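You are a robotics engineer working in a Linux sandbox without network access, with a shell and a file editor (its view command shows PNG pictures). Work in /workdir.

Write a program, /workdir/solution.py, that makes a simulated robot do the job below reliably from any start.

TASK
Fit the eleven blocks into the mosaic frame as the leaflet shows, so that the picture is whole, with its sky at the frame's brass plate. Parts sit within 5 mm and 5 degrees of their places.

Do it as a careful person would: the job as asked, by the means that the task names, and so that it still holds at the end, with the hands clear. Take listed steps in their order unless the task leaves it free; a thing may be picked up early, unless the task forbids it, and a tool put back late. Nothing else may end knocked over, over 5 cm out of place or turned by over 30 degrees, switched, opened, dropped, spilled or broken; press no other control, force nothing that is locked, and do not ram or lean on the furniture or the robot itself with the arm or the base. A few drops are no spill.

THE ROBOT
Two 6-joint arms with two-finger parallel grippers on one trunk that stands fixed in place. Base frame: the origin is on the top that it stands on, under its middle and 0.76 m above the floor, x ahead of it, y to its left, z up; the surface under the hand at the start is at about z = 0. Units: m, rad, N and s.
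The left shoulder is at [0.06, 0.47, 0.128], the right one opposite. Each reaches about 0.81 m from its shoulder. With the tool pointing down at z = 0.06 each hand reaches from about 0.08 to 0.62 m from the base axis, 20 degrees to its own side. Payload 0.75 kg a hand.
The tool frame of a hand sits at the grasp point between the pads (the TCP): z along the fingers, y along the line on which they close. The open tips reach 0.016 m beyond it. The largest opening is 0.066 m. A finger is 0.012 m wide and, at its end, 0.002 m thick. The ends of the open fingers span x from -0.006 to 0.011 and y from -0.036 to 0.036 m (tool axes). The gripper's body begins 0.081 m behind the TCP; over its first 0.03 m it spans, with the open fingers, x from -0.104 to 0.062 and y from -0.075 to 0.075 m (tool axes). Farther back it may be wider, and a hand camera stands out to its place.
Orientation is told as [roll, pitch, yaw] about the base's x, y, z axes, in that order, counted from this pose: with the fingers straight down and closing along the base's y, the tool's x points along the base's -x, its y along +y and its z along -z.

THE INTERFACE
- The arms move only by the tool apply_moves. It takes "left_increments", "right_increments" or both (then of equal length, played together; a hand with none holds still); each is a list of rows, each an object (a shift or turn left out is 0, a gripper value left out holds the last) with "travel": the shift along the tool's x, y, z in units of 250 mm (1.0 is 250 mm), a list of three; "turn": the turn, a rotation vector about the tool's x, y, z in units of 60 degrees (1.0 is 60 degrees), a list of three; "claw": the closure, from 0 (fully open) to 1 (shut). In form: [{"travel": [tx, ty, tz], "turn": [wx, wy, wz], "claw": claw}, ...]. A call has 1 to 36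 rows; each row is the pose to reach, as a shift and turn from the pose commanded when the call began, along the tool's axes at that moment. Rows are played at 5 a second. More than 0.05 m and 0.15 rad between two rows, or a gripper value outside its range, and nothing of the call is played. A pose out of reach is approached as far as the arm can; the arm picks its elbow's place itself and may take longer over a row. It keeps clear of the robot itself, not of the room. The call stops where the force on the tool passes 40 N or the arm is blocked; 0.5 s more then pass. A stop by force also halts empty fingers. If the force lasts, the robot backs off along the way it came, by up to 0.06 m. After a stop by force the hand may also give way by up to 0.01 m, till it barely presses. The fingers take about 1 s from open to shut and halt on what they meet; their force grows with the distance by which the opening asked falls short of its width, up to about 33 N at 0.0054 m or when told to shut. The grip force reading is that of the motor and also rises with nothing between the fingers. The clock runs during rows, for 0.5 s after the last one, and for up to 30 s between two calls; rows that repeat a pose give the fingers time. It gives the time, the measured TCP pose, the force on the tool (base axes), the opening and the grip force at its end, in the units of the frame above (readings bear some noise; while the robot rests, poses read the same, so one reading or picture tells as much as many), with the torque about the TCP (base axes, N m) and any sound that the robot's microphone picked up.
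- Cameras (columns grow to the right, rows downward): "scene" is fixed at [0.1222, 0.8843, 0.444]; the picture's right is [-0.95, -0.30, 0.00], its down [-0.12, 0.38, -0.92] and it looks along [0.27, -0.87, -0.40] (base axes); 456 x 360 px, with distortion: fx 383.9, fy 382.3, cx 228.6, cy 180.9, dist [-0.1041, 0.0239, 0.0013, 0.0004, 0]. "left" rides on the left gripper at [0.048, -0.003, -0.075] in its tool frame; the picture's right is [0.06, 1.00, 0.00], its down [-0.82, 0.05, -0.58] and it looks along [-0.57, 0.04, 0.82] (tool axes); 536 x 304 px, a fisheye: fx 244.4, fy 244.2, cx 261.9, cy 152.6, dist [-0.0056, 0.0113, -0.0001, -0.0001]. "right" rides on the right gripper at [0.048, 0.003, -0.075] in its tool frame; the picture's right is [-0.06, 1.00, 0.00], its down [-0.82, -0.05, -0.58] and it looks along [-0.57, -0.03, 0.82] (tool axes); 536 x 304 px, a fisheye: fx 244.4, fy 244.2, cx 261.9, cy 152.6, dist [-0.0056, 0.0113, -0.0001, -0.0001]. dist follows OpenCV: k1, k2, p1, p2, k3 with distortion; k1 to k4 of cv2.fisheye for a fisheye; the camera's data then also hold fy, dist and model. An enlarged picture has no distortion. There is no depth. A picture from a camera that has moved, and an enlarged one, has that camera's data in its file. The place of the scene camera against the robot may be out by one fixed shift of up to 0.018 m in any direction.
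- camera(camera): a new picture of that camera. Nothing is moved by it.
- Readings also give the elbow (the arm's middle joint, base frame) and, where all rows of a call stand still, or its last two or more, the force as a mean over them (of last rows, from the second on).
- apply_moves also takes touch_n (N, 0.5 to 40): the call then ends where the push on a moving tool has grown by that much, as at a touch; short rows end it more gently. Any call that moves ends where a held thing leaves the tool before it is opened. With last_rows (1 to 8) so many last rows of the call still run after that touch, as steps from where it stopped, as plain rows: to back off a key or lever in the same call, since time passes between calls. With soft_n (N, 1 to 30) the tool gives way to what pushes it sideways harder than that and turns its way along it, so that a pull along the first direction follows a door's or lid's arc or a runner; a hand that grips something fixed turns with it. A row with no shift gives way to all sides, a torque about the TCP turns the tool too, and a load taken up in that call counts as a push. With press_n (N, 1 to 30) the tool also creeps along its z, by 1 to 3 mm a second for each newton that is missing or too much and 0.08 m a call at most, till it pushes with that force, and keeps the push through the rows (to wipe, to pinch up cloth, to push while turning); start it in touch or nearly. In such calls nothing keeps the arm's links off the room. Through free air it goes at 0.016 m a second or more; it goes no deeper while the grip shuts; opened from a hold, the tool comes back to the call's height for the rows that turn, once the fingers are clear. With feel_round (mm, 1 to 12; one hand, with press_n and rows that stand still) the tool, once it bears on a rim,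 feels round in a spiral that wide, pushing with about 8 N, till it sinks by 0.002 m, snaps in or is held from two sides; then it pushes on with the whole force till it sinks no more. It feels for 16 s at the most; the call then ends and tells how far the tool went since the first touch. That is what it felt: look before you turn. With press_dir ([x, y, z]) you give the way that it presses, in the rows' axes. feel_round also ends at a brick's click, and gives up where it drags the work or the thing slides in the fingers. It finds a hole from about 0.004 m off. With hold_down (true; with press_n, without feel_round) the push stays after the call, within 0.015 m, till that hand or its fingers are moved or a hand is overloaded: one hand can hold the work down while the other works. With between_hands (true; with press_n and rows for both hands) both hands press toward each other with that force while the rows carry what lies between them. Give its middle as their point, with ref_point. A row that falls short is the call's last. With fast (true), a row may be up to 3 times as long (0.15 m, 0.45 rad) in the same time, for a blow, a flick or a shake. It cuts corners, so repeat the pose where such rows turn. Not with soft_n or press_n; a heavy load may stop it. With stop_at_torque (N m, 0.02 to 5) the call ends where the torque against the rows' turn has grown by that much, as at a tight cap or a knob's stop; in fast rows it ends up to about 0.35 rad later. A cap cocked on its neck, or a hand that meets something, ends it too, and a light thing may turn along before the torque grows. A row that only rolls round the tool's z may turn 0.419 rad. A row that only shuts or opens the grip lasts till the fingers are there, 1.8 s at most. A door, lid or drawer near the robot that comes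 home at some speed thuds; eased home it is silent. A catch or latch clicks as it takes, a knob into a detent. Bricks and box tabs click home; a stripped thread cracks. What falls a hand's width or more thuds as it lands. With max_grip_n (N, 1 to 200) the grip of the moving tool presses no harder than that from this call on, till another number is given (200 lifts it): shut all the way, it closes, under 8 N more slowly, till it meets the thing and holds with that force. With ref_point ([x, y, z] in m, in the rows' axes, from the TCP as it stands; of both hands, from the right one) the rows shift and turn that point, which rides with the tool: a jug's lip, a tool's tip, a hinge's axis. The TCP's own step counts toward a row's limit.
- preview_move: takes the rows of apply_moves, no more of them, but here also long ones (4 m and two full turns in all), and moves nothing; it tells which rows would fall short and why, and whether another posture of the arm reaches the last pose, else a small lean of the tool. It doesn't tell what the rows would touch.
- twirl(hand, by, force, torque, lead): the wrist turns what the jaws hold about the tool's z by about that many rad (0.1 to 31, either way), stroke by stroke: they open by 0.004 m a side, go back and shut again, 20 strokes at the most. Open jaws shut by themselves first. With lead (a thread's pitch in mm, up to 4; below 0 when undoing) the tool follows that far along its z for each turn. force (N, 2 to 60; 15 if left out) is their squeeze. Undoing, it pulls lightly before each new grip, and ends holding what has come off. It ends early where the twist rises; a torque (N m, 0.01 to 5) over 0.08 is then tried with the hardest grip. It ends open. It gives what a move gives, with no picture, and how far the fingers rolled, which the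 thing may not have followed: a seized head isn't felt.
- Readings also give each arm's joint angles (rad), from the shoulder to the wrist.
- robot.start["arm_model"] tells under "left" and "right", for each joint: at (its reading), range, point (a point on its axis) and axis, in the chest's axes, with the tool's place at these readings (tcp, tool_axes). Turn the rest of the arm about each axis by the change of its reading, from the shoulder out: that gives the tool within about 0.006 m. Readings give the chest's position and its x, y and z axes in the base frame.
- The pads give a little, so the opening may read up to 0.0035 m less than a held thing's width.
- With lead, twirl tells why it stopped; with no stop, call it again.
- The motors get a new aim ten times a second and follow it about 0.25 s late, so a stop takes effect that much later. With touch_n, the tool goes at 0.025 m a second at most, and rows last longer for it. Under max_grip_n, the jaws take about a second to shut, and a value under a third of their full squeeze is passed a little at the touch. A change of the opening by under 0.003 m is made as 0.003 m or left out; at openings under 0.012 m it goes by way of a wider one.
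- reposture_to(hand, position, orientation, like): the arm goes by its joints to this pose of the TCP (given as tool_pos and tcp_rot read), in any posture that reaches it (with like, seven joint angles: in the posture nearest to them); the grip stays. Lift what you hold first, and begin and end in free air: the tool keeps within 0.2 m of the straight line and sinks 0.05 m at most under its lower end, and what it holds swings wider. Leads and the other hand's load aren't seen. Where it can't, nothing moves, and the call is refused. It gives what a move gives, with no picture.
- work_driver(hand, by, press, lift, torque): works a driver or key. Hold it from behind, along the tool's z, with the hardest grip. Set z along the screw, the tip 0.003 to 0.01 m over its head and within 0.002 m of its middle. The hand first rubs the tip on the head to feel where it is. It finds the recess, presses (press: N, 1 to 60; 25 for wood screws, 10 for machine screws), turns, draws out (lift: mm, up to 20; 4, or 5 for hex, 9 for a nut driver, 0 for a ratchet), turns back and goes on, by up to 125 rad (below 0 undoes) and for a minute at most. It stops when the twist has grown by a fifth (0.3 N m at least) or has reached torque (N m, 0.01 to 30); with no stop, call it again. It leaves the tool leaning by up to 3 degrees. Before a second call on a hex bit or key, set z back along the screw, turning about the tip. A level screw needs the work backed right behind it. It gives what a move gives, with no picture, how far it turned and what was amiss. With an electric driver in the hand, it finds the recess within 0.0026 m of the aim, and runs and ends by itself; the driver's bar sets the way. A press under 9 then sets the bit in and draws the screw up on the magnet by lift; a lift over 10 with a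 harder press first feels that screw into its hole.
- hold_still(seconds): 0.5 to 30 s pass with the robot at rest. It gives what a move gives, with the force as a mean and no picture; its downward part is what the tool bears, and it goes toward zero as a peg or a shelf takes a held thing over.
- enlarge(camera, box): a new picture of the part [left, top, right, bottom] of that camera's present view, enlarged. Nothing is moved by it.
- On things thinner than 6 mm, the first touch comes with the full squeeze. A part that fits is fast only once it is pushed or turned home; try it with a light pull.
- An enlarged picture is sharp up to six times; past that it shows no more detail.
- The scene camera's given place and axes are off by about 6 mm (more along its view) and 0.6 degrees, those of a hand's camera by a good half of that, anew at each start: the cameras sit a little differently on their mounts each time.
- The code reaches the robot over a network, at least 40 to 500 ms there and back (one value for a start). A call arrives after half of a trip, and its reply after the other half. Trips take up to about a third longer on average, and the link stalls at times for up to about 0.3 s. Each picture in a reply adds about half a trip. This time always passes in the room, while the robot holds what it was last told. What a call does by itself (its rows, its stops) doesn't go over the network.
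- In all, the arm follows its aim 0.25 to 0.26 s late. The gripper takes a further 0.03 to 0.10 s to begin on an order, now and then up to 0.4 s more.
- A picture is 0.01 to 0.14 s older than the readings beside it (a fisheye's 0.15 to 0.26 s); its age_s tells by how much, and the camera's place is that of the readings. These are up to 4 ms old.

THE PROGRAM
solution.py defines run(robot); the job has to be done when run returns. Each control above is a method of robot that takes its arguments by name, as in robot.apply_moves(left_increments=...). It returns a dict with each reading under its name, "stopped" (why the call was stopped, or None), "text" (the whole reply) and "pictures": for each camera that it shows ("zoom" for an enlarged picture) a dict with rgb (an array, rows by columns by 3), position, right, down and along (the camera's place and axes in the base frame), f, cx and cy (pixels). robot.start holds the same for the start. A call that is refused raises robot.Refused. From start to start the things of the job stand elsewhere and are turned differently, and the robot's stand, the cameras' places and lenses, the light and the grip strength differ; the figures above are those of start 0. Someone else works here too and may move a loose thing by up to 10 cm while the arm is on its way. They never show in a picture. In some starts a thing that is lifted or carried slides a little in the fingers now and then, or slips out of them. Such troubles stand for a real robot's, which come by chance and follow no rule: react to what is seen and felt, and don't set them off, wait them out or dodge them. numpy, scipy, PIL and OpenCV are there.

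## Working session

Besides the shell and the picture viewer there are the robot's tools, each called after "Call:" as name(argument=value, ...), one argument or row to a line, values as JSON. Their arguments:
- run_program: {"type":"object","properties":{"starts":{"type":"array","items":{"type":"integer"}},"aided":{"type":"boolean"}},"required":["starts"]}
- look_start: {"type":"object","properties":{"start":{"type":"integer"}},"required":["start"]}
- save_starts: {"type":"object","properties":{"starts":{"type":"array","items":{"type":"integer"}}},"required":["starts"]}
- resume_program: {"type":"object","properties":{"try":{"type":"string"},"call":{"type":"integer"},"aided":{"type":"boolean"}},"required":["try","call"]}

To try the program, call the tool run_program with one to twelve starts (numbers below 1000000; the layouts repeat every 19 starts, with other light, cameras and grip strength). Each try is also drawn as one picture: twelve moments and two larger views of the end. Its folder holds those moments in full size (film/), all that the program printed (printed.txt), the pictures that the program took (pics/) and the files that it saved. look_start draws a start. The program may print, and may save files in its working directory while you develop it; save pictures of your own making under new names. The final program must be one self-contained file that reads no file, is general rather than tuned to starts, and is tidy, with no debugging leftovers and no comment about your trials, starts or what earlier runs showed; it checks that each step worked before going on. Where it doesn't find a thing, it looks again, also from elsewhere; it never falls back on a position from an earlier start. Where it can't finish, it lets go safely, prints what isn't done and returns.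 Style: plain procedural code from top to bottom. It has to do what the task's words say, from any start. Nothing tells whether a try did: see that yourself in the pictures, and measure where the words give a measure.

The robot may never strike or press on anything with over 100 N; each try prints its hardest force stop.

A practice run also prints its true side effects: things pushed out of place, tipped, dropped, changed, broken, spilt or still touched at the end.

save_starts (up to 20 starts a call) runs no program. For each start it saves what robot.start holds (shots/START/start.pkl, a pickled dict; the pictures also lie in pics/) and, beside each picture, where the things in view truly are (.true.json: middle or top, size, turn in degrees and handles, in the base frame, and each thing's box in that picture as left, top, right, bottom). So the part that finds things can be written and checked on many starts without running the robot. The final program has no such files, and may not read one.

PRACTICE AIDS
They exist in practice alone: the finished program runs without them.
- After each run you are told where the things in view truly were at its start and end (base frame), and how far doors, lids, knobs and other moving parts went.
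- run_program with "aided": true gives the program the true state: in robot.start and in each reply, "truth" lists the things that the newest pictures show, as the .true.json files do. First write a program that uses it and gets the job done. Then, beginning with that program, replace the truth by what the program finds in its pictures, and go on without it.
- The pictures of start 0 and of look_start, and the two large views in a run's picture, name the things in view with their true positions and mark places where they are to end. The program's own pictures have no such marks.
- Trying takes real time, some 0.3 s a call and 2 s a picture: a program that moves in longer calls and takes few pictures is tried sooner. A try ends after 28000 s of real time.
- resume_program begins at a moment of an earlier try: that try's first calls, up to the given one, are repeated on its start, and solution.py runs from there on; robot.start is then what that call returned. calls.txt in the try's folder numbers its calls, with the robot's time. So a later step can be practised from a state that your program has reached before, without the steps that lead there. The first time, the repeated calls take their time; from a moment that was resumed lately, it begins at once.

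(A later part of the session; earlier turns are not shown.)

```bash
cd /workdir && cat src/0_debug.py src/a_geometry.py src/b_models.py
```

```text
import pickle, time  #D
def mm(v): return "[" + " ".join("%.1f" % (1000 * a) for a in np.ravel(v)) + "]"  #D
def say(job, *words):  #D
    if not hasattr(job, "log"): return print(*words)  #D
    with open("say.txt", "a") as out: print("%d %.0fs" % (job.calls, job.reply["t"]), *words, file=out)  #D
    if words[0] in ("SETBACK", "END") and tuple(map(str, words)) != getattr(job, "said", None): job.said = tuple(map(str, words)); print(job.calls, *words)  #D
def debug(job):  #D
    job.log, job.calls, job.reply, robot = [], 0, job.robot.start, job.robot  #D
    last = [robot.start]  #D
    class Spy:  #D
        start, Refused = robot.start, getattr(robot, "Refused", Exception)  #D
        def __getattr__(self, name):  #D
            def call(**args):  #D
                last[0] = getattr(robot, name)(**args); return last[0]  #D
            return call  #D
    job.robot = Spy()  #D
    job.truth = lambda: {t["name"]: t for t in last[0].get("truth", [])}  #D
    def off(key, place):  #D
        t, f = job.truth().get(NAMES[key] + " mosaic block"), {t["name"]: t for t in robot.start.get("truth", [])}.get("mosaic frame")  #D
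        if not t or not f or place is None: return "-"  #D
        return mm(carry(place, [0, 0, -0.01]) - t["centre"] + [*f["centre"][:2], 0]) + " yaw %.1f tilt %.1f/%s" % (np.degrees(wrapped(yaw_of(place) - np.radians(t["yaw"]))), np.degrees(tilt_of(place)), t["tilt"])  #D
    job.off = off  #D
"""Fit the eleven blocks of the mosaic into its frame.

Poses are 4 x 4 matrices in metres. The room's axes lie on the table under the
frame's middle, x away from the robot and z up. The mosaic's axes have the same
origin, x to the picture's right (east) and y toward its sky (north). A block's
axes are the mosaic's, moved to the middle of the block's top face.
"""
from types import SimpleNamespace

import cv2
import numpy as np
from scipy.optimize import minimize
from scipy.spatial.transform import Rotation

# ---------------------------------------------------------------- the mosaic

TILING = np.array([list(row) for row in (
    "SShmckk",
    "SShmcck",
    "TNNmPPk",
    "TTNZPPB",
    "TNNZZPB",
    "LLLLZBB")])
# In the order of the leaflet's steps.
NAMES = {"S": "square", "h": "short", "m": "middling", "c": "corner", "T": "tee", "k": "hook",
         "P": "thick", "N": "notched", "Z": "zigzag", "L": "long", "B": "boot"}
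MM = 0.001
CELL = 28 * MM
INSET = 0.5 * MM
THICK = 20 * MM
BOARD_Z = 9 * MM
FLOOR_Z = 21 * MM
RIM_Z = 30.6 * MM
SEAT_Z = FLOOR_Z + THICK


def rot(vector):
    return cv2.Rodrigues(np.asarray(vector, float))[0]


def rotvec(matrix):
    return Rotation.from_matrix(matrix[:3, :3]).as_rotvec()


def pose(place=(0, 0, 0), turn=(0, 0, 0)):
    """A pose from a place and a rotation vector or matrix."""
    result = np.eye(4)
    result[:3, :3] = turn if np.ndim(turn) == 2 else rot(turn)
    result[:3, 3] = place
    return result


def inv(frame):
    return pose(-frame[:3, :3].T @ frame[:3, 3], frame[:3, :3].T)


def carry(frame, points):
    return np.asarray(points) @ frame[:3, :3].T + frame[:3, 3]


def shifted(frame, shift):
    return pose(shift) @ frame


def nudged(frame, step):
    """The pose after a shift and a turn about its own origin, both along the outer axes."""
    return pose(frame[:3, 3] + step[:3], rot(step[3:]) @ frame[:3, :3])


def gap(start, end):
    """The step that nudges one pose onto another."""
    return np.r_[end[:3, 3] - start[:3, 3], rotvec(end[:3, :3] @ start[:3, :3].T)]


def yaw_of(frame):
    return np.arctan2(frame[1, 0] - frame[0, 1], frame[0, 0] + frame[1, 1])


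def tilt_of(frame):
    return np.arccos(np.clip(frame[2, 2], -1, 1))


def levelled(frame, z=None):
    return pose([*frame[:2, 3], frame[2, 3] if z is None else z], [0, 0, yaw_of(frame)])


def at_height(points, z):
    return np.c_[points, np.full(len(points), z)]


def home(key):
    """The block's place in the mosaic's axes."""
    rows, columns = np.nonzero(TILING == key)
    return pose([((columns.min() + columns.max()) / 2 - 3) * CELL,
                 (2.5 - (rows.min() + rows.max()) / 2) * CELL, SEAT_Z])


def cells(key):
    """The middles of the block's cells in its own axes."""
    rows, columns = np.nonzero(TILING == key)
    return np.c_[columns - 3, 2.5 - rows] * CELL - home(key)[:2, 3]


def outline(key, inset=INSET):
    """The block's corners, anticlockwise, in its own axes."""
    filled, following = np.pad(TILING == key, 1), {}
    for r, c in zip(*np.nonzero(filled)):
        for beside, start, end in (((r - 1, c), (c, r - 1), (c - 1, r - 1)), ((r + 1, c), (c - 1, r), (c, r)),
                                   ((r, c - 1), (c - 1, r - 1), (c - 1, r)), ((r, c + 1), (c, r), (c, r - 1))):
            if not filled[beside]:
                following[start] = end
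    path = [min(following)]
    while following[path[-1]] != path[0]:
        path.append(following[path[-1]])
    path = (np.array(path) - [3.5, 3]) * [1, -1]
    before, after = path - np.roll(path, 1, 0), np.roll(path, -1, 0) - path
    inward = (before + after)[:, ::-1] * [-1, 1]
    return (path * CELL + inset * inward - home(key)[:2, 3])[(before * after).sum(1) == 0]


def walk(polygon, step):
    """Evenly spaced points round a polygon, and its direction at each."""
    sides = np.roll(polygon, -1, 0) - polygon
    lengths = np.linalg.norm(sides, axis=1)
    ends = np.r_[0, np.cumsum(lengths)]
    along = np.arange(step / 2, ends[-1], step)
    side = np.searchsorted(ends, along) - 1
    ways = sides[side] / lengths[side, None]
    return polygon[side] + ways * (along - ends[side])[:, None], ways


def rectangle(x0, x1, y0, y1):
    return np.array([[x0, y0], [x1, y0], [x1, y1], [x0, y1]], float)


# ---------------------------------------------------------------- what things look like

WOOD, SIDE, CLOTH = (205, 165, 110), (110, 82, 48), (150, 172, 160)
FLOOR, RIM, WALL, BRASS = (195, 155, 100), (105, 68, 50), (70, 42, 22), (160, 120, 30)
PRINT, BORDER, FOOT, PLATE = range(4)
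RASTER = 6  # pixels per millimetre


def disc(x, y, radius):
    angles = np.linspace(0, 2 * np.pi, 72, endpoint=False)
    return np.c_[x + radius * np.cos(angles), y + radius * np.sin(angles)]


def strip(x0, y0, x1, y1, half, pointed=False):
    """A bar between two points, or a leaf if it is pointed."""
    t = np.linspace(0, 1, 21)[:, None]
    way = np.array([x1 - x0, y1 - y0])
    side = half * np.array([way[1], -way[0]]) / np.hypot(*way)
    if pointed:
        side = side * np.sin(np.pi * (0.0001 + 0.9998 * t) ** 0.84)
    spine = [x0, y0] + t * way
    return np.vstack([spine + side, (spine - side)[::-1]])


def hill(level, swell, crest, period):
    x = np.linspace(0, 196, 99)
    return np.vstack([np.c_[x, level - swell * np.cos(2 * np.pi * (x - crest) / period)], [[196, 168], [0, 168]]])


def flower(x, y, spread, petal, eye, count, colour, eye_colour):
    petals = [(disc(x + spread * np.sin(a), y - spread * np.cos(a), petal), colour)
              for a in np.arange(count) * 2 * np.pi / count]
    return petals + [(disc(x, y, spread), colour), (disc(x, y, eye), eye_colour)]


def picture_shapes():
    """The leaflet's picture as coloured polygons, in millimetres from its top left corner."""
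    yellow, orange, white, pink, dark = (240, 205, 50), (230, 145, 25), (238, 235, 225), (225, 110, 160), (35, 90, 42)
    shapes = [(hill(117.6, 0, 0, 1), (180, 205, 228)), (hill(120.96, 5.87, 97.9, 151.1), (140, 180, 85)),
              (hill(144.43, 4.21, 27.7, 108.6), (75, 145, 65))]
    shapes += [(strip(29.38, 38.57, 29.38 + 31.72 * np.cos(a), 38.57 + 31.72 * np.sin(a), 3.09, True), yellow)
               for a in np.arange(12) * np.pi / 6] + [(disc(29.38, 38.57, 14.74), orange)]
    branch = (84.3, 17.45, 121.41, 26.86, 160.55, 28.54, 196, 16.94)
    shapes += [(strip(*branch[i:i + 4], 1.2), (105, 70, 40)) for i in (0, 2, 4)]
    shapes += [(strip(*leaf, 5.57, True), (45, 120, 50)) for leaf in (
        (86.02, 17.69, 60.91, 15.43), (107.71, 23.61, 89.69, 41.5), (123.63, 26.87, 114.58, 2.74),
        (156.84, 28.45, 143.97, 6.48), (176.41, 23.65, 182.94, 48.14))]
    for i, (x, y) in enumerate((
            (151.81, 50.21), (160.43, 39.39), (142.22, 43.35), (164.59, 52.47), (170.02, 69.84), (145.03, 68.22),
            (136.58, 59.26), (154.8, 62.22), (131.1, 71.28), (158.67, 73.42), (146.29, 81.18))):
        shapes += [(disc(x, y, 6.5), (140, 25, 45) if i in (0, 1, 10) else (205, 30, 35)),
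                   (disc(x - 2.13, y - 2.17, 1.47), (240, 160, 145))]
    shapes += [(strip(70.54, 92, 74.53, 126.18, 1.5), dark), (strip(74.53, 126.18, 68.59, 168, 1.5), dark),
               (strip(71.37, 151.04, 37.51, 131.56, 8.6, True), dark),
               (strip(72.7, 142.71, 108.11, 126.34, 8.6, True), dark)]
    shapes += flower(70.56, 89.03, 18.26, 11.76, 8.94, 5, (45, 70, 165), yellow)
    shapes += flower(19.62, 117.73, 7.36, 4.73, 3.64, 5, pink, white)
    shapes += flower(174.45, 127.71, 7.36, 4.73, 3.64, 5, pink, white)
    shapes += flower(133.19, 141.11, 8.52, 5.58, 4.14, 6, white, orange)
    return shapes + [(rectangle(*band), (150, 35, 45)) for band in (
        (-5, 5.75, -5, 175), (190.4, 200, -5, 175), (-5, 200, -5, 5.75), (-5, 200, 162.35, 175))]


def paint(shapes):
    v = np.arange(168 * RASTER) / RASTER
    sky = np.stack([np.interp(v, [0, 60, 118], c) for c in ((110, 180, 220), (160, 200, 222), (210, 220, 210))], -1)
    image = np.repeat(sky[:, None], 196 * RASTER, 1).astype(np.uint8)
    for polygon, colour in shapes:
        cv2.fillPoly(image, [np.int32(polygon * RASTER * 16)], colour, cv2.LINE_8, 4)
    return image.astype(np.float32)


def printed(image, points):
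    """The picture's colour at points in the mosaic's axes."""
    u, v = points[..., 0] / MM + 98, 84 - points[..., 1] / MM
    return image[np.clip(v * RASTER + 0.5, 0, image.shape[0] - 1).astype(int),
                 np.clip(u * RASTER + 0.5, 0, image.shape[1] - 1).astype(int)]


def edges(points, ways, left, right, group, facing=(-99, 99), grain=(0, 1)):
    """Edge points, one to a row, with the step of colour from their left to their right.

    An edge counts only while the wall on its right faces the camera by the given
    slopes, and while the search compares colours the given distances apart.
    """
    left, right = np.asarray(left, float), np.asarray(right, float)
    step = (right - left) / ((right + left) / 2 + 40)
    step = step / (np.linalg.norm(step, axis=-1, keepdims=True) + 1e-9)
    columns = (points, ways, step, [group], facing, grain)
    return np.hstack([np.broadcast_to(c, (len(points), np.shape(c)[-1])) for c in columns])


def ring(polygon, z, step, *args, **kwargs):
    points, ways = walk(polygon, step)
    return edges(at_height(points, z), at_height(ways, 0), *args, **kwargs)


def block_edges(image, shapes):
    """For each block, the edges of its print, of its top's border and of its foot."""
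    points, ways = (np.vstack(part) for part in zip(*(walk(polygon, 1.0) for polygon, _ in shapes)))
    points, ways = (points - [98, 84]) * [MM, -MM], ways * [1, -1]
    right = ways[:, ::-1] * [MM, -MM]
    inner, outer = printed(image, points - 0.35 * right), printed(image, points + 0.35 * right)
    clean = np.abs(inner - outer).sum(1) > 60
    for along in (-0.5 * MM, 0, 0.5 * MM):
        clean &= np.abs(printed(image, points - right + along * ways) - inner).sum(1) < 15
        clean &= np.abs(printed(image, points + right + along * ways) - outer).sum(1) < 15
    models = {}
    for key in NAMES:
        middle, body = home(key)[:2, 3], np.float32(outline(key, 2 * MM) / MM)
        own = [i for i in np.nonzero(clean)[0]
               if cv2.pointPolygonTest(body, tuple((points[i] - middle) / MM), False) > 0]
        parts = [edges(at_height(points[own] - middle, 0), at_height(ways[own], 0), inner[own], outer[own], PRINT)]
        fine = 0.9 * MM
        for inset, beyond, facing, grain in ((1.07, WOOD, (-99, 99), (0, fine)), (0.8, SIDE, (0.1, 99), (fine, 1)),
                                             (0.7, CLOTH, (-99, 0.1), (fine, 1))):
            border, border_ways = walk(outline(key, inset * MM), MM)
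            within = printed(image, border + middle + border_ways[:, ::-1] * [-MM, MM])
            parts.append(edges(at_height(border, 0), at_height(border_ways, 0), within, beyond, BORDER, facing, grain))
        models[key] = np.vstack(parts + [ring(outline(key), -THICK, 2 * MM, SIDE, CLOTH, FOOT, (0.15, 99))])
    return models


def frame_edges():
    """The frame's edges in the mosaic's axes."""
    def box(x, y):
        return rectangle(-x, x, -y, y) * MM
    outside, step = (170, 165, 130), 2 * MM
    parts = [ring(box(112.5, 98.4), RIM_Z, step, RIM, outside, BORDER, (-99, -0.02)),
             ring(box(112.5, 98.5), RIM_Z, step, RIM, WALL, BORDER, (0.1, 99), (0, 2 * MM)),
             ring(box(98.3, 84.5), RIM_Z, step, FLOOR, RIM, BORDER, (0.03, 99)),
             ring(box(98.75, 84.75), RIM_Z, step, WALL, RIM, BORDER, (-99, -0.1), (0, 2 * MM)),
             ring(box(98.1, 84.05), RIM_Z - 9 * MM, step, FLOOR, WALL, FOOT, (-99, -0.1)),
             ring(box(112.5, 98.4), RIM_Z - 17 * MM, step, WALL, outside, FOOT, (0.1, 99), (2 * MM, 1))]
    return np.vstack(parts + [ring(rectangle(x, x + 40.9, 87.8, 96) * MM, RIM_Z + 0.5 * MM, step, BRASS, RIM, PLATE)
                              for x in (-50, 9.1)])


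def finger_edges(width):
    """The fingers' outline in the tool's axes."""
    parts = []
    for side in (1, -1):
        for start, end in (((7.6, -0.1, 16.4), (-0.3, -0.1, 16.5)), ((-2, 0.1, 14.5), (-10.25, 2.4, -8.5)),
                           ((13.64, 12.84, -8.6), (8.84, 2.28, 15.4))):
            points = (np.linspace(start, end, 24) * MM + [0, width / 2, 0]) * [1, side, 1]
            way = (points[-1] - points[0]) * side
            parts.append(edges(points, way / np.linalg.norm(way), (40, 40, 40), (170, 150, 120), BORDER))
    return np.vstack(parts)


def finger_hulls(width):
    """Points round each finger in the tool's axes."""
    corners = np.array([(x, y, z) for z, xs, ys in ((16.5, (-1.3, 8.7), (0, 2)), (-30, (-18, 19), (3, 22)),
                                                    (-50, (-24, 27), (4, 28))) for x in xs for y in ys]) * MM
    return [(corners + [0, width / 2, 0]) * [1, side, 1] for side in (1, -1)]


SHAPES = picture_shapes()
PICTURE = paint(SHAPES)
EDGES = dict(block_edges(PICTURE, SHAPES), frame=frame_edges())
CELLS = {key: cells(key) for key in NAMES}
```

```bash
cd /workdir && cat src/c_vision.py
```

```text
# ---------------------------------------------------------------- finding things in a picture

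FREE = np.array([0.02, 0.02, 0.02, 0.3, 0.3, 0.3])
FIXED = np.full(6, 1e-6)


def new_view(picture, camera):
    image = picture["rgb"].astype(np.float32)
    return SimpleNamespace(image=image, blurred={0: image}, f=picture["f"], camera=camera,
                           centre=np.array([picture["cx"], picture["cy"]]),
                           hidden=np.zeros(image.shape[:2], np.uint8))


def project(view, seen):
    """Pixels of points given in the camera's axes."""
    return seen[..., :2] / np.maximum(seen[..., 2:], 0.005) * view.f + view.centre


def hide_fingers(view, mount, width):
    for hull in finger_hulls(width):
        cv2.fillPoly(view.hidden, [cv2.convexHull(np.int32(project(view, carry(inv(mount), hull))))], 1)
    view.hidden = cv2.dilate(view.hidden, np.ones((7, 7), np.uint8))


def in_sight(view, pixels):
    height, width = view.hidden.shape
    u, v = np.clip(pixels[..., 0], 0, width - 1).astype(int), np.clip(pixels[..., 1], 0, height - 1).astype(int)
    return (u > 3) & (v > 3) & (u < width - 4) & (v < height - 4) & (view.hidden[v, u] == 0)


def behind(eye, points, key, place):
    """Which of the points the block hides from the eye."""
    eye, points = carry(inv(place), eye), carry(inv(place), points)
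    hidden = np.zeros(len(points), bool)
    for z in (0, -0.008, -0.016):
        spots = eye[:2] + (points[:, :2] - eye[:2]) * ((z - eye[2]) / (points[:, 2:] - eye[2] - 1e-9))
        inside = (np.abs(spots[:, None] - CELLS[key]).max(2) < CELL / 2 + 0.5 * MM).any(1)
        hidden |= inside & (points[:, 2] < z - 0.003)
    return hidden


def match_edges(view, camera, place, model, reach, others):
    """Look across each visible edge of the model, up to reach pixels, for its step of colour."""
    relative = inv(camera) @ place
    span = max(2.0, reach / 3)
    model = model[::int(np.clip(reach / 3, 1, 3))]
    points, ways = model[:, :3], model[:, 3:6]
    seen, sight = carry(relative, points), inv(relative)[:3, 3] - points
    facing = (sight[:, 0] * ways[:, 1] - sight[:, 1] * ways[:, 0]) / (sight[:, 2] + 1e-9)
    pixels = project(view, seen)
    along = project(view, carry(relative, points + 1e-4 * ways)) - pixels
    along /= np.linalg.norm(along, axis=1, keepdims=True) + 1e-12
    grain = np.maximum(span * seen[:, 2] / view.f, 1e-5)
    due = (facing > model[:, 10]) & (facing <= model[:, 11]) & (grain > model[:, 12]) & (grain <= model[:, 13])
    use = np.nonzero(due & (seen[:, 2] > 0.02) & in_sight(view, pixels))[0]
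    for key, other in others.items():
        use = use[~behind(camera[:3, 3], carry(place, points[use]), key, other)]
    found = SimpleNamespace(points=points[use], group=model[use, 9], share=len(use) / max(due.sum(), 1),
                            across=along[use, ::-1] * [-1, 1], target=pixels[use], good=np.zeros(len(use), bool))
    if len(use):
        blur = int(reach / 7)
        if blur not in view.blurred:
            view.blurred[blur] = cv2.GaussianBlur(view.image, (0, 0), blur)
        count = int(np.ceil(4 * reach / span))
        offsets = np.arange(-count - 3, count + 4) * span / 4
        line = found.target[:, None] + found.across[:, None] * offsets[:, None]
        profile = sum(cv2.remap(view.blurred[blur], np.float32(line + k * along[use, None]), None, cv2.INTER_LINEAR,
                                borderMode=cv2.BORDER_REPLICATE) for k in (-0.8, 0.8)) / 2
        change = (profile[:, 4:] - profile[:, :-4]) / ((profile[:, 4:] + profile[:, :-4]) / 2 + 40)
        wanted = (change * model[use, None, 6:9]).sum(2)
        merit = (wanted - 0.5 * np.sqrt(np.maximum((change ** 2).sum(2) - wanted ** 2, 0)))[:, 1:-1]
        merit[(wanted[:, 1:-1] < wanted[:, 2:]) | (wanted[:, 1:-1] < wanted[:, :-2])] = 0
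        offsets, rows = offsets[3:-3], np.arange(len(use))
        best = np.argmax(merit * (1 - 0.5 * (offsets / reach) ** 2), 1)
        before, peak, after = (wanted[rows, best + k] for k in range(3))
        between = np.clip((after - before) / np.maximum(2 * peak - before - after, 1e-6), -1, 1)
        found.target = found.target + found.across * (offsets[best] + between * span / 8)[:, None]
        found.good = merit[rows, best] > 0.04
    return found


def misfit(view, camera, place, found):
    """Each edge point's distance from its match in pixels, and its gradient by the point's place."""
    seen = carry(inv(camera) @ place, found.points)
    error = ((found.target - project(view, seen)) * found.across).sum(1)
    slope = np.c_[found.across, -(found.across * seen[:, :2]).sum(1) / seen[:, 2]] * view.f / seen[:, 2:]
    return error, slope @ camera[:3, :3].T


def fit(view, places, slacks, reaches, camera_slack=FIXED, models=EDGES, covers={}):
    """Move the things and the camera, each within its slack, till the edges lie on the picture's.

    Gives the camera with its doubt, the places, for each thing its support (the part of
    its visible edges that was found) and share (the part that is visible), and the agreement of all.
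    """
    keys, camera, places, start = list(places), view.camera, dict(places), dict(places)
    stiffness = np.concatenate([camera_slack] + [slacks[key] for key in keys]) ** -2.0
    for reach in reaches:
        blocks = dict(covers, **{key: places[key] for key in keys if key in NAMES})
        matches = {key: match_edges(view, camera, places[key], models[key], reach,
                                    {k: blocks[k] for k in blocks if k != key}) for key in keys}
        for scale in (reach / 2, reach / 3, reach / 4):
            normal = np.diag(stiffness)
            pull = stiffness * np.concatenate([gap(camera, view.camera)] + [gap(places[k], start[k]) for k in keys])
            for i, key in enumerate(keys):
                found = matches[key]
                error, slope = misfit(view, camera, places[key], found)
                points = carry(places[key], found.points)
                jacobian = np.c_[-slope, -np.cross(points - camera[:3, 3], slope),
                                 slope, np.cross(points - places[key][:3, 3], slope)]
                weight = found.good * np.array([1, 0.6, 0.3, 0.6])[found.group.astype(int)]
                weight = weight / (1 + (error / scale) ** 2) ** 2 / (reach / 2) ** 2
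                index = np.r_[0:6, 6 * i + 6:6 * i + 12]
                normal[np.ix_(index, index)] += jacobian.T @ (jacobian * weight[:, None])
                pull[index] += jacobian.T @ (error * weight)
            steps = np.linalg.solve(normal, pull).reshape(-1, 6)
            camera = nudged(camera, steps[0])
            places = {key: nudged(places[key], step) for key, step in zip(keys, steps[1:])}
    result = SimpleNamespace(camera=camera, places=places, support={}, share={}, doubt=np.linalg.inv(normal)[:6, :6])
    hits = []
    for key, found in matches.items():
        hit = found.good & (np.abs(misfit(view, camera, places[key], found)[0]) < max(0.8, reaches[-1] / 4))
        result.support[key] = [hit[found.group == g].sum() / (np.sum(found.group == g) + 4) for g in range(4)]
        result.share[key] = found.share
        hits += list(hit[found.group <= BORDER])
    result.agreement = sum(hits) / (len(hits) + 20)
    return result


def colour_features(image):
    """Logarithms of colour ratios and, counting less, of brightness."""
    mix = np.float32([[1, -1, 0], [0.5, 0.5, -1], [0.2, 0.2, 0.2]])
    return np.log(np.float32(image) + 30) @ mix.T


def edge_features(features):
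    """The direction of the edges, without regard to which side is the brighter."""
    gx, gy = cv2.Sobel(features, -1, 1, 0) / 8, cv2.Sobel(features, -1, 0, 1) / 8
    xx, yy, xy = (gx * gx).sum(2), (gy * gy).sum(2), (gx * gy).sum(2)
    return np.dstack([xx - yy, 2 * xy]) / (xx + yy + 0.03 ** 2)[..., None]


def top_view(view, middle, size, grain):
    """The picture as seen from straight above on the level of middle, and where it is known."""
    axis = np.arange(-size, size, grain / 2) + grain / 4
    grid = np.dstack([*np.meshgrid(axis + middle[0], axis + middle[1]), np.full((len(axis),) * 2, middle[2])])
    pixels = project(view, carry(inv(view.camera), grid))
    image = cv2.remap(cv2.GaussianBlur(view.image, (0, 0), 0.8), np.float32(pixels), None, cv2.INTER_LINEAR,
                      borderMode=cv2.BORDER_REPLICATE)
    known = in_sight(view, pixels)
    if known.any():
        image[~known] = np.median(image[known], 0)
    image = cv2.resize(image, (len(axis) // 2,) * 2, interpolation=cv2.INTER_AREA)
    return colour_features(cv2.GaussianBlur(image, (0, 0), 0.7)), known[::2, ::2][:len(image), :len(image)]


def template(key, yaw, grain):
    """A turned thing from above: its colours, its mask and its outline."""
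    half = np.linalg.norm(EDGES[key][:, :2], axis=1).max() // grain + 2
    axis = (np.arange(3 * (2 * half + 1)) - 3 * half - 1) * grain / 3
    points = np.dstack(np.meshgrid(axis, axis)) @ rot([0, 0, yaw])[:2, :2]
    if key == "frame":
        beyond = (np.abs(points) - [98.5 * MM, 84.5 * MM]).max(2)
        inside, image = beyond < 14 * MM, np.float32(np.where(beyond[..., None] < 0, FLOOR, RIM))
    else:
        inside = (np.abs(points[:, :, None] - CELLS[key]).max(3) <= CELL / 2).any(2)
        image = printed(PICTURE, points + home(key)[:2, 3])
    image, inside = (cv2.GaussianBlur(np.float32(a), (0, 0), 2.2)[1::3, 1::3] for a in (image, inside))
    return colour_features(image), np.float32(inside > 0.8), edge_features(np.dstack([inside, inside]) * 0.25)


def guesses(view, key, middle, size, count):
    """The likeliest level places of a thing within a square round middle."""
    grain = (5 if key == "frame" else 2.5) * MM
    features, known = top_view(view, middle, size, grain)
    lines = edge_features(features)
    yaws = np.arange(36) * np.pi / 18
    scores = []
    for yaw in yaws:
        colours, mask, rim = template(key, yaw, grain)
        def spread(image, kernel):
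            return cv2.filter2D(image, -1, kernel, borderType=cv2.BORDER_REPLICATE)
        mask /= mask.sum()
        mean = (colours * mask[..., None]).sum((0, 1))
        colours = colours - mean
        means = spread(features, mask)
        variance = np.maximum(spread((features ** 2).sum(2), mask) - (means ** 2).sum(2), 0)
        own = ((colours ** 2).sum(2) * mask).sum()
        shared = sum(spread(features[..., c], colours[..., c] * mask) for c in range(3))
        outlined = sum(spread(lines[..., c], rim[..., c]) for c in range(2)) / np.linalg.norm(rim, axis=2).sum()
        scores.append(shared / np.sqrt(own * (variance + 0.15 * own)) + 0.7 * outlined
                      - 0.6 * np.linalg.norm(means - mean, axis=2))
    scores = np.where(known, scores, -9)
    places = []
    for _ in range(count):
        turn, row, column = np.unravel_index(np.argmax(scores), scores.shape)
        places.append(pose(middle + np.r_[(np.array([column, row]) + 0.5) * grain - size, 0], [0, 0, yaws[turn]]))
        scores[np.arange(turn - 2, turn + 3) % 36, max(row - 3, 0):row + 4, max(column - 3, 0):column + 4] = -9
    return places


def likeness(view, camera, key, place, covers):
    """How well the colours on the block's top agree with its part of the picture, up to 1."""
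    spots = (CELLS[key][:, None] + np.mgrid[-12:13:2, -12:13:2].reshape(2, -1).T * MM).reshape(-1, 2)
    points = carry(place, at_height(spots, 0))
    pixels = project(view, carry(inv(camera), points))
    use = in_sight(view, pixels)
    for other in covers:
        use &= ~behind(camera[:3, 3], points, other, covers[other])
    if use.sum() < 50:
        return 0
    seen = colour_features(cv2.remap(view.image, np.float32(pixels[None, use]), None, cv2.INTER_LINEAR)[0])
    known = colour_features(printed(PICTURE, spots[use] + home(key)[:2, 3]))
    cast = np.linalg.norm(seen.mean(0) - known.mean(0))
    seen, known = seen - seen.mean(0), known - known.mean(0)
    return (seen * known).sum() / np.sqrt((seen ** 2).sum() * (known ** 2).sum() + 1e-6) - max(cast - 0.3, 0)


def block_score(view, result, key, covers):
    """How sure a fitted block is, up to 1; other things reach about 0.55."""
    support = result.support[key]
    alike = likeness(view, result.camera, key, result.places[key], covers)
    return (0.45 * support[PRINT] + 0.25 * support[BORDER] + 0.3 * alike) * min(1, 0.5 + result.share[key])


def track_block(view, key, place, slack=FREE, reach=0.007, covers={}):
    """Fit a block from a place that may be off by about reach; gives its place and a score up to 1."""
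    pixels = reach * view.f / max(carry(inv(view.camera), place[:3, 3])[2], 0.05)
    reaches = np.r_[np.geomspace(max(pixels, 4), 3, 5), 2.5]
    result = fit(view, {key: place}, {key: slack}, reaches, covers=covers)
    place = result.places[key]
    return place, block_score(view, result, key, covers)


def find_block(view, key, middle, size, count=6):
    """The block's best place round middle, with its support."""
    best = (None, 0)
    starts = guesses(view, key, middle, size, count)
    leans = [(0, 0, 0)] + [(0.35 * np.cos(a), 0.35 * np.sin(a), 0) for a in np.arange(4) * np.pi / 2]
    for lean in leans:
        for start in starts:
            place, support = track_block(view, key, start @ pose(turn=lean))
            if support > best[1] and 0.005 < place[2, 3] < 0.08 and tilt_of(place) < 0.9:
                best = (place, support)
            if best[1] > 0.75:
                return best
    return best


def find_frame(view, middle, size):
    """The frame's place with its brass plate to the north, or None."""
    results = [fit(view, {"frame": shifted(start, [0, 0, lift - middle[2]])}, {"frame": FREE * [1, 1, 1, 0.3, 0.3, 1]},
                   [24, 16, 12, 8, 6, 4, 3, 2.5])
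               for start in guesses(view, "frame", middle, size, 4) for lift in (0, -0.015, 0.015)]
    place = max(results, key=lambda r: r.support["frame"][BORDER] * r.share["frame"]).places["frame"]
    either = [fit(view, {"frame": place @ pose(turn=[0, 0, yaw])}, {"frame": FREE}, [3, 2.5]) for yaw in (0, np.pi)]
    wrong, right = sorted(either, key=lambda r: r.support["frame"][PLATE])
    support = right.support["frame"]
    if support[BORDER] > 0.6 and right.share["frame"] > 0.5 and support[PLATE] > wrong.support["frame"][PLATE] + 0.1:
        return right.places["frame"]
    return None


def find_mount(view, mount, width):
    """The camera's true place on the hand, from where it sees the fingers, or None."""
    for shift in sorted(np.mgrid[-1:2, -1:2, -1:2].reshape(3, -1).T * 0.006, key=np.linalg.norm):
        bare = SimpleNamespace(**dict(vars(view), camera=mount @ pose(shift), hidden=0 * view.hidden))
        result = fit(bare, {"fingers": np.eye(4)}, {"fingers": FIXED}, [24, 16, 10, 6, 4, 3, 3],
                     np.array([0.005] * 3 + [0.004] * 3), {"fingers": finger_edges(width)})
        if result.support["fingers"][BORDER] > 0.85:
            return result.camera
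    return None
```

```bash
cd /workdir && cat src/d_arm.py
```

```text
# ---------------------------------------------------------------- the arms

DOWN = np.diag([-1.0, 1.0, -1.0])
TIP = np.array([3.7, 0, 16.4]) * MM
WIDEST = 0.066
# The joints are waist, shoulder, elbow, forearm, wrist and roll; all at 0, the arm points straight up.
AXES = (2, 1, 1, 2, 1, 2)
LOWEST = np.array([-1.31, -1.0, 0.42, -1.5, 0.3, -2.99])
HIGHEST = np.array([1.31, 1.35, 2.7, 1.5, 2.15, 2.99])
SCATTER = np.array([0.0015, 0.0025, 0.005, 0.0015, 0.0022, 0.0015])  # of a joint's small steps
JOINT_SETS = np.array(list(np.ndindex(2, 2, 2, 2, 2, 2)))


class Setback(Exception):
    """A step did not work out."""


def read_tool(reply, name):
    return pose(reply[name + "_tool_pos"], Rotation.from_euler("xyz", reply[name + "_tcp_rot"]).as_matrix() @ DOWN)


def read_camera(picture):
    axes = np.array([picture["right"], picture["down"], picture["along"]]).T
    return pose(picture["position"], Rotation.from_matrix(axes).as_matrix())


def new_arm(start, name, side):
    model, tool = start["arm_model"][name], read_tool(start, name)
    shoulder, elbow, wrist = np.array(model["point"])[[1, 3, 5]]
    upper, fore, hand = np.linalg.norm([elbow - shoulder, wrist - elbow, model["tcp"] - wrist], axis=1)
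    mount = inv(tool) @ read_camera(start["pictures"][name])
    arm = SimpleNamespace(name=name, side=side, shoulder=shoulder + start["chest position"], upper=upper, fore=fore,
                          hand=hand, told_mount=mount, mount=mount, offsets=np.zeros(6), fix=np.zeros(6),
                          width=start[name + "_width"], way=np.zeros(6), stuck=np.zeros(6), held=None, hold=None,
                          astray=False)
    arm.joints = arm.command = inverse(arm, tool)
    return arm


def links(arm, joints):
    """The frames of the six joints and of the tool in the base's axes."""
    frames, frame = [], pose(arm.shoulder)
    for angle, axis, length in zip(joints, AXES, (0, arm.upper, 0, arm.fore, 0, arm.hand)):
        frames.append(frame @ pose(turn=angle * np.eye(3)[axis]))
        frame = frames[-1] @ pose([0, 0, length])
    return frames + [frame]


def jacobian_of(arm, joints):
    *frames, tool = links(arm, joints)
    axes = np.array([frame[:3, axis] for frame, axis in zip(frames, AXES)])
    return np.c_[np.cross(axes, [tool[:3, 3] - frame[:3, 3] for frame in frames]), axes].T


def inverse(arm, tool):
    """The joint angles for a tool pose in the base's axes; out of reach, the elbow is straight."""
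    x, y, z = tool[:3, 3] - arm.hand * tool[:3, 2] - arm.shoulder
    bend = (x * x + y * y + z * z - arm.upper ** 2 - arm.fore ** 2) / (2 * arm.upper * arm.fore)
    waist, elbow = np.arctan2(y, x), np.arccos(np.clip(bend, -1, 1))
    shoulder = np.arctan2(np.hypot(x, y), z) - np.arctan2(arm.fore * np.sin(elbow), arm.upper + arm.fore * np.cos(elbow))
    rest = rot([0, -shoulder - elbow, 0]) @ rot([0, 0, -waist]) @ tool[:3, :3]
    return np.array([waist, shoulder, elbow, np.arctan2(rest[1, 2], rest[0, 2]),
                     np.arccos(np.clip(rest[2, 2], -1, 1)), np.arctan2(rest[2, 1], -rest[2, 0])])


def wrapped(angle):
    return (angle + np.pi) % (2 * np.pi) - np.pi


def tool_of(job, arm, joints=None):
    """Where the tool truly is in the room at these joint readings, or now."""
    joints = arm.joints if joints is None else joints
    return nudged(inv(job.room) @ links(arm, joints + arm.offsets)[-1], arm.fix)


def posture(job, arm, tool):
    """The joint readings at which the tool truly has this pose in the room, or None."""
    joints = wrapped(inverse(arm, job.room @ nudged(tool, -arm.fix)) - arm.offsets)
    return joints if (joints > LOWEST).all() and (joints < HIGHEST).all() else None


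def learn(job, arm, tool, doubt=np.zeros((6, 6))):
    """Take a tool pose that was seen in the room into the Kalman filter of the room's place and the joints' offsets."""
    seen, joints = job.room @ tool, arm.joints + arm.offsets
    slope = np.zeros((6, 18))
    slope[:, :6] = -np.eye(6)
    slope[:3, 3:6] = -np.cross(np.eye(3), seen[:3, 3] - job.room[:3, 3]).T
    first = 6 + 6 * job.arms.index(arm)
    slope[:, first:first + 6] = jacobian_of(arm, joints)
    job.doubt[:6, :6] += np.diag([0.0001, 0.0001, 0, 0, 0, 0.0003]) ** 2  # the board may slide
    noise = doubt + np.diag([0.0012] * 3 + [0.006] * 3) ** 2
    gain = job.doubt @ slope.T @ np.linalg.inv(slope @ job.doubt @ slope.T + noise)
    steps = (gain @ gap(links(arm, joints)[-1], seen)).reshape(3, 6)
    job.doubt = job.doubt - gain @ slope @ job.doubt
    job.room = nudged(job.room, steps[0])
    for each, step in zip(job.arms, steps[1:]):
        each.offsets, each.fix = each.offsets + step, np.zeros(6)
    arm.fix = gap(tool_of(job, arm), tool)


def lag(arm, joints, way):
    """How far weight and friction leave each joint from its command when it last turned the given way."""
    radius = arm.upper * np.sin(joints[1]) + arm.fore * np.sin(joints[1] + joints[2])
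    return (np.array([0, 0.037 * radius, 0.008, 0, 0, 0])
            - way * np.array([0.0027, 0.028 * radius, 0.007, 0.0027, 0.003, 0.0025]))


def note(job, reply):
    for arm in job.arms:
        arm.joints, arm.width = inverse(arm, read_tool(reply, arm.name)), reply[arm.name + "_width"]
    job.reply = reply  #D


def play(job, arm, commands, opening=None):
    """Send joint commands as rows, adding rows where they lie too far apart."""
    dense = [arm.command]
    for command in commands:
        step = np.abs(gap(links(arm, dense[-1])[-1], links(arm, command)[-1]))
        count = int(max(np.linalg.norm(step[:3]) / 0.047, np.linalg.norm(step[3:]) / 0.143)) + 1
        dense += list(np.linspace(dense[-1], command, count + 1)[1:])
    claw = {} if opening is None else {"claw": float(np.clip(1 - opening / WIDEST, 0, 1))}
    for first in range(1, len(dense), 20):
        back = inv(links(arm, arm.command)[-1])
        rows = [back @ links(arm, command)[-1] for command in dense[first:first + 20]]
        rows = [dict(claw, travel=(row[:3, 3] / 0.25).tolist(), turn=(rotvec(row) * 3 / np.pi).tolist()) for row in rows]
        reply = job.robot.apply_moves(**{arm.name + "_increments": rows})
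        note(job, reply)
        arm.command = dense[first:first + 20][-1]
        job.log.append(dict(tag="move", t=reply["t"], hand=arm.name, command=arm.command, joints=arm.joints, way=arm.way, tool=tool_of(job, arm), force=reply[arm.name + "_wrist_force"], width=arm.width, stopped=reply["stopped"], text=reply["text"] if reply["stopped"] or "sound" in reply["text"] or "hear" in reply["text"] else "")); job.calls += 1  #D
        if reply["stopped"] or "out of reach" in reply["text"]:
            arm.way, arm.astray = np.zeros(6), True
            arm.command = arm.joints - (0 if reply["stopped"] else lag(arm, arm.joints, arm.way))
            raise Setback("the %s arm was stopped: %s" % (arm.name, reply["stopped"] or "out of reach"))


def follow(job, arm, postures, opening=None, rest=2):
    """Go through joint readings, commanding each beyond the joints' friction."""
    commands, last, arm.stuck = [], arm.joints, np.zeros(6)
    for joints in postures:
        arm.way = np.where(np.abs(joints - last) > 0.0005, np.sign(joints - last), arm.way)
        commands.append(joints - lag(arm, joints, arm.way))
        last = joints
    play(job, arm, commands + commands[-1:] * rest, opening)


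def inch(job, arm, tool, point, leeway):
    """One small step toward a pose, exact to about leeway for a point on the tool; tells whether one was of use.

    Every joint that turns adds its scatter, so only those turn that do more good
    than that. The others are commanded to the middle of their friction, where they stick.
    """
    leeway = np.array([leeway, leeway, 0.0013, 0.018, 0.018, leeway / 0.05])
    before, now = arm.joints, job.room @ tool_of(job, arm)
    error = gap(now @ pose(point), job.room @ tool @ pose(point)) / leeway
    slope = jacobian_of(arm, before + arm.offsets)
    slope[:3] += np.cross(slope[3:].T, now[:3, :3] @ point).T
    slopes = slope / leeway[:, None] * JOINT_SETS[:, None]
    steps = np.linalg.pinv(slopes) @ error * JOINT_SETS
    left = ((error - (slopes @ steps[..., None])[..., 0]) ** 2).sum(1)
    step = steps[np.argmin(left + ((slopes ** 2).sum(1) * (SCATTER ** 2 / 2 + (0.06 * steps) ** 2)).sum(1))]
    say(job, "      inch", mm(error * leeway), "step", mm(step), mm(arm.stuck * (arm.stuck * step > 0)))  #D
    if step.any():
        arm.way = np.where(step, np.sign(step), np.sign(arm.way) * [0, 0.5, 0, 0, 0, 0])
        more = arm.stuck * (arm.stuck * step > 0)
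        play(job, arm, [before + step + more - lag(arm, before, arm.way)] * 2)
        arm.stuck = np.clip(more + 0.002 * np.sign(step), -0.005, 0.005) * (step * (arm.joints - before) < step ** 2 / 4)
    return step.any()


def raised(arm, tool, height):
    """The pose from which the shoulder alone lowers the tool by this height onto the given one."""
    step = jacobian_of(arm, arm.joints)[:, 1]
    return nudged(tool, step * height / step[2])


def miss(job, arm, tool, point):
    """How far a point on the tool is from its place at this pose: sideways, counting yaw too, and upward."""
    height = carry(tool_of(job, arm), point)[2] - carry(tool, point)[2]
    off = gap(raised(arm, tool, height) @ pose(point), tool_of(job, arm) @ pose(point))
    return np.linalg.norm(off[[0, 1, 5]] * [1, 1, 0.04]), height


def settle(job, arm, tool, point, leeway, steps=4):
    for _ in range(steps):
        sideways, height = miss(job, arm, tool, point)
        if (sideways < leeway and abs(height) < 0.0015) or not inch(job, arm, tool, point, leeway / 1.4):
            break


def sink(job, arm, tool, point, leeway, depth):
    """Go down through a pose to this depth below it in gentle steps, lining up first; tells whether it got there."""
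    stalls = 0
    for _ in range(12):
        height = miss(job, arm, tool, point)[1]
        if height < 0.0012 - depth or stalls == 2:
            break
        if height > -0.0015 and not stalls:
            settle(job, arm, raised(arm, tool, height), point, leeway, 3)
            height = miss(job, arm, tool, point)[1]
        inch(job, arm, raised(arm, tool, min(max(height - 0.0045, -depth), height - 0.003)), point, 0.0008)
        stalls = stalls + 1 if miss(job, arm, tool, point)[1] > height - 0.0012 else 0
    return miss(job, arm, tool, point)[1] < 0.002 - depth


def set_fingers(job, arm, opening):
    play(job, arm, [arm.command] * 2, opening)


def reposture(job, arm, joints):
    """Go to a posture by the robot's own way, which also sets the command exactly."""
    tool = links(arm, joints)[-1]
    angles = Rotation.from_matrix(tool[:3, :3] @ DOWN).as_euler("xyz")
    note(job, job.robot.reposture_to(hand=arm.name, position=tool[:3, 3].tolist(), orientation=angles.tolist()))
    arm.command, arm.astray = joints, False
    job.calls += 1  #D


# ---------------------------------------------------------------- keeping clear

# Boxes as x, y and z ranges in millimetres: the workplace in the room's axes, the robot in the base's.
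FURNITURE = ((146, 450, -450, -70, 0, 260),  # drying box
             (102, 150, -345, -327, 65, 190),  # its handle
             (125, 150, -425, -385, 60, 100),  # its knob
             (90, 250, -612, -450, 0, 60),  # its cord
             (40, 250, -612, -565, 0, 200),  # its plug
             (-900, 900, -900, -612, 0, 900),  # wall
             (132, 300, -30, 390, 0, 50), (150, 300, -30, 390, 0, 130), (179, 300, -30, 390, 0, 290),  # leaflet
             (38, 102, 418, 482, 0, 60),  # cup
             (25, 260, 482, 620, 0, 60))  # bowl
GROUND = ((-900, 900, -900, 900, -100, 0), (-120, 120, -400, 400, -100, 9))
ROBOT = ((-100, 60, -60, 60, 0, 800), (-40, 145, 385, 555, 0, 30), (-40, 145, -555, -385, 0, 30),
         (-10, 125, 405, 535, 0, 160), (-10, 125, -535, -405, 0, 160))
# In the mosaic's axes: floor, rims and the plate's knob.
FRAME = ((-125, 125, -111, 111, 0, 21), (-112.5, -98.5, -98.5, 98.5, 0, 31), (98.5, 112.5, -98.5, 98.5, 0, 31),
         (-112.5, 112.5, -98.5, -84.5, 0, 31), (-112.5, 112.5, 84.5, 98.5, 0, 31), (-5, 5, 87, 97, 0, 36))
# In the tool's axes: rail, bracket, camera and motor.
BODY = ((-26, 26, -76, 76, -105, -72), (-113, -25, -23, 23, -145, -100), (26, 63, -13, 13, -95, -65),
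        (-35, 40, -42, 42, -215, -105))


def boxes(ranges, frame=np.eye(4)):
    """Solids, one to a row: the pose that leads into the box's own axes, and its half sizes."""
    ranges = np.reshape(ranges, (-1, 3, 2)) * MM
    return np.array([np.r_[inv(frame @ pose(r.mean(1)))[:3].ravel(), (r[:, 1] - r[:, 0]) / 2] for r in ranges])


def block_boxes(key, place):
    half = (CELL / 2 - INSET) / MM
    return boxes([(x - half, x + half, y - half, y + half, -THICK / MM, 0) for x, y in CELLS[key] / MM], place)


def shell(ranges, step):
    """Points on a box's surface."""
    ranges = np.reshape(ranges, (3, 2))
    axes = [np.linspace(low, high, int((high - low) / step) + 2) for low, high in ranges]
    points = np.stack(np.meshgrid(*axes), -1).reshape(-1, 3)
    return points[(points[..., None] == ranges).any((1, 2))] * MM


def finger_points(opening):
    depths = (-70, -50, -30, -15, -4, 3, 8, 12, 16.4)
    profile = [np.interp(depths, (-50, -30, 16.4), sizes) for sizes in
               ((-24, -18, -1.3), (27, 19, 8.7), (4, 3, 0), (28, 22, 2))]
    points = np.array([(x, y, z) for z, x0, x1, y0, y1 in zip(depths, *profile)
                       for x in (x0, (x0 + x1) / 2, x1) for y in (y0, y1)]) * MM + [0, opening / 2, 0]
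    return np.vstack([points, points * [1, -1, 1]])


def block_points(key):
    points = np.vstack([outline(key), walk(outline(key), 0.009)[0], CELLS[key]])
    return np.vstack([at_height(points, 0), at_height(points, -THICK)])


BODY_POINTS = np.vstack([shell(ranges, 18) for ranges in BODY])


def distances(points, solids):
    """Each point's distance from the nearest solid; below 0 inside it."""
    frames = solids[:, :12].reshape(-1, 3, 4)
    beyond = np.abs(frames[:, :, :3] @ points.T + frames[:, :, 3:]) - solids[:, 12:, None]
    return (np.linalg.norm(np.maximum(beyond, 0), axis=1) + np.minimum(beyond.max(1), 0)).min(0)


def distance(points, solids):
    return distances(points, solids).min(initial=1)


def scenery(job, blocks):
    """The solids to keep well away from, and the low ones that the fingers work among."""
    return SimpleNamespace(
        tall=np.vstack([boxes(FURNITURE), boxes(ROBOT, inv(job.room))]),
        low=np.vstack([boxes(GROUND), boxes(FRAME, job.mosaic)] + [block_boxes(*item) for item in blocks.items()]))


def room_for(job, arm, scene, joints, extra):
    """How much room is to spare at a posture: for the arm and hand, and for the extra points on the tool."""
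    frames = [inv(job.room) @ frame for frame in links(arm, joints + arm.offsets)]
    limbs = np.vstack([carry(frames[1], [[-0.05, 0, 0.22], [-0.06, 0, 0.29]]),
                       carry(frames[2], at_height(np.zeros((7, 2)), np.linspace(0, arm.fore, 7)))])
    tool = tool_of(job, arm, joints)
    body, extra = carry(tool, BODY_POINTS), carry(tool, extra)
    return (min(distance(limbs, scene.tall) - 0.05, distance(body, scene.tall) - 0.008,
                distance(body[body[:, 2] < 0.1], scene.low) - 0.008),
            min(distance(extra, scene.tall) - 0.002, distance(extra[extra[:, 2] < 0.1], scene.low)))


def line(job, arm, tools, step=0.035):
    """Postures along straight lines through tool poses, swinging about the vertical the way the roll joint can."""
    ends = [posture(job, arm, tool) for tool in tools]
    if any(end is None for end in ends):
        return None
    postures = ends[:1]
    for start, end, change in zip(tools, tools[1:], np.diff(ends, axis=0)):
        swing = change[0] - change[5] + wrapped(yaw_of(end @ inv(start)) - change[0] + change[5])
        rest = gap(nudged(start, np.array([0, 0, 0, 0, 0, swing])), end)
        count = int(max(np.linalg.norm(rest[:3]) / step, (abs(swing) + np.linalg.norm(rest[3:])) / 0.125)) + 1
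        for part in np.arange(1, count + 1) / count:
            turn = rot([0, 0, (part - 1) * swing]) @ rot(part * rest[3:]) @ rot([0, 0, swing]) @ start[:3, :3]
            postures.append(posture(job, arm, pose(start[:3, 3] + part * rest[:3], turn)))
            if postures[-1] is None or np.abs(postures[-1] - postures[-2]).max() > 0.5:
                return None
    return postures[1:]


def route(job, arm, scene, start, goal, extra):
    """Postures along the shortest of some simple ways that is clear, or None."""
    def via(tool, height, drawn_in, upright):
        x, y, z = carry(tool, [0, 0, -max(height - tool[2, 3], 0) / max(-tool[2, 2], 0.5)])
        turn = rot([0, 0, yaw_of(tool @ pose(turn=DOWN))]) @ DOWN if upright else tool[:3, :3]
        return pose([-0.06, np.clip(y, -0.27, 0.3), z] if drawn_in else [x, y, z], turn)

    ends = [posture(job, arm, tool) for tool in (start, goal)]
    if ends[0] is None or ends[1] is None:
        return None
    needed = np.minimum(np.min([room_for(job, arm, scene, joints, extra) for joints in ends], 0) - 0.002, 0.012)
    ways = [[start, goal]]
    for height in (0.09, 0.115, 0.16):
        for first, second, upright in np.ndindex(2, 2, 2):
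            ways.append([start, via(start, height, 0, 0), via(start, height, first, 0), via(start, height, first, upright),
                         via(goal, height, second, upright), via(goal, height, second, 0), via(goal, height, 0, 0), goal])
    for way in ways:
        way = [way[0]] + [tool for last, tool in zip(way, way[1:]) if np.abs(tool - last).max() > 1e-6]
        postures = line(job, arm, way if len(way) > 1 else way * 2)
        if postures and all((room_for(job, arm, scene, joints, extra) >= needed).all() for joints in postures):
            return postures
    return None


def load_of(key, hold, opening):
    """Points on the fingers and on the block between them, in the tool's axes."""
    fingers = finger_points(opening)
    return fingers if key is None else np.vstack([fingers, carry(hold, block_points(key))])


def go(job, arm, goal, opening=None):
    """Take the tool to a pose along a clear way."""
    load = load_of(arm.held, arm.hold, max(arm.width, opening or 0))
    postures = route(job, arm, scenery(job, job.blocks), tool_of(job, arm), goal, load)
    if postures is None:
        raise Setback("no clear way for the %s arm" % arm.name)
    follow(job, arm, postures, opening, 3)


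def straight(job, arm, goal, step=0.012, opening=None, rest=2):
    postures = line(job, arm, [tool_of(job, arm), goal], step)
    if postures is None:
        raise Setback("out of the %s arm's reach" % arm.name)
    follow(job, arm, postures, opening, rest)


def back_off(job, arm):
    """Lift the hand clear of what it works among, and put its command right after a stop."""
    tool, scene = tool_of(job, arm), scenery(job, {})
    if tool[2, 3] < 0.08:
        goals = [shifted(tool, shift) for shift in ([0, 0, 0.03], -0.03 * tool[:3, 2], [-0.02, 0, 0.025])]
        postures = [posture(job, arm, goal) for goal in goals]
        rooms = [-1 if joints is None else min(room_for(job, arm, scene, joints, TIP[None])[0], 0) for joints in postures]
        if max(rooms) > -1:
            follow(job, arm, np.linspace(arm.joints, postures[np.argmax(rooms)], 4)[1:])
        else:
            follow(job, arm, [arm.joints - [0, 0.06, 0, 0, 0, 0]])
    if arm.astray:
        reposture(job, arm, arm.command)
```

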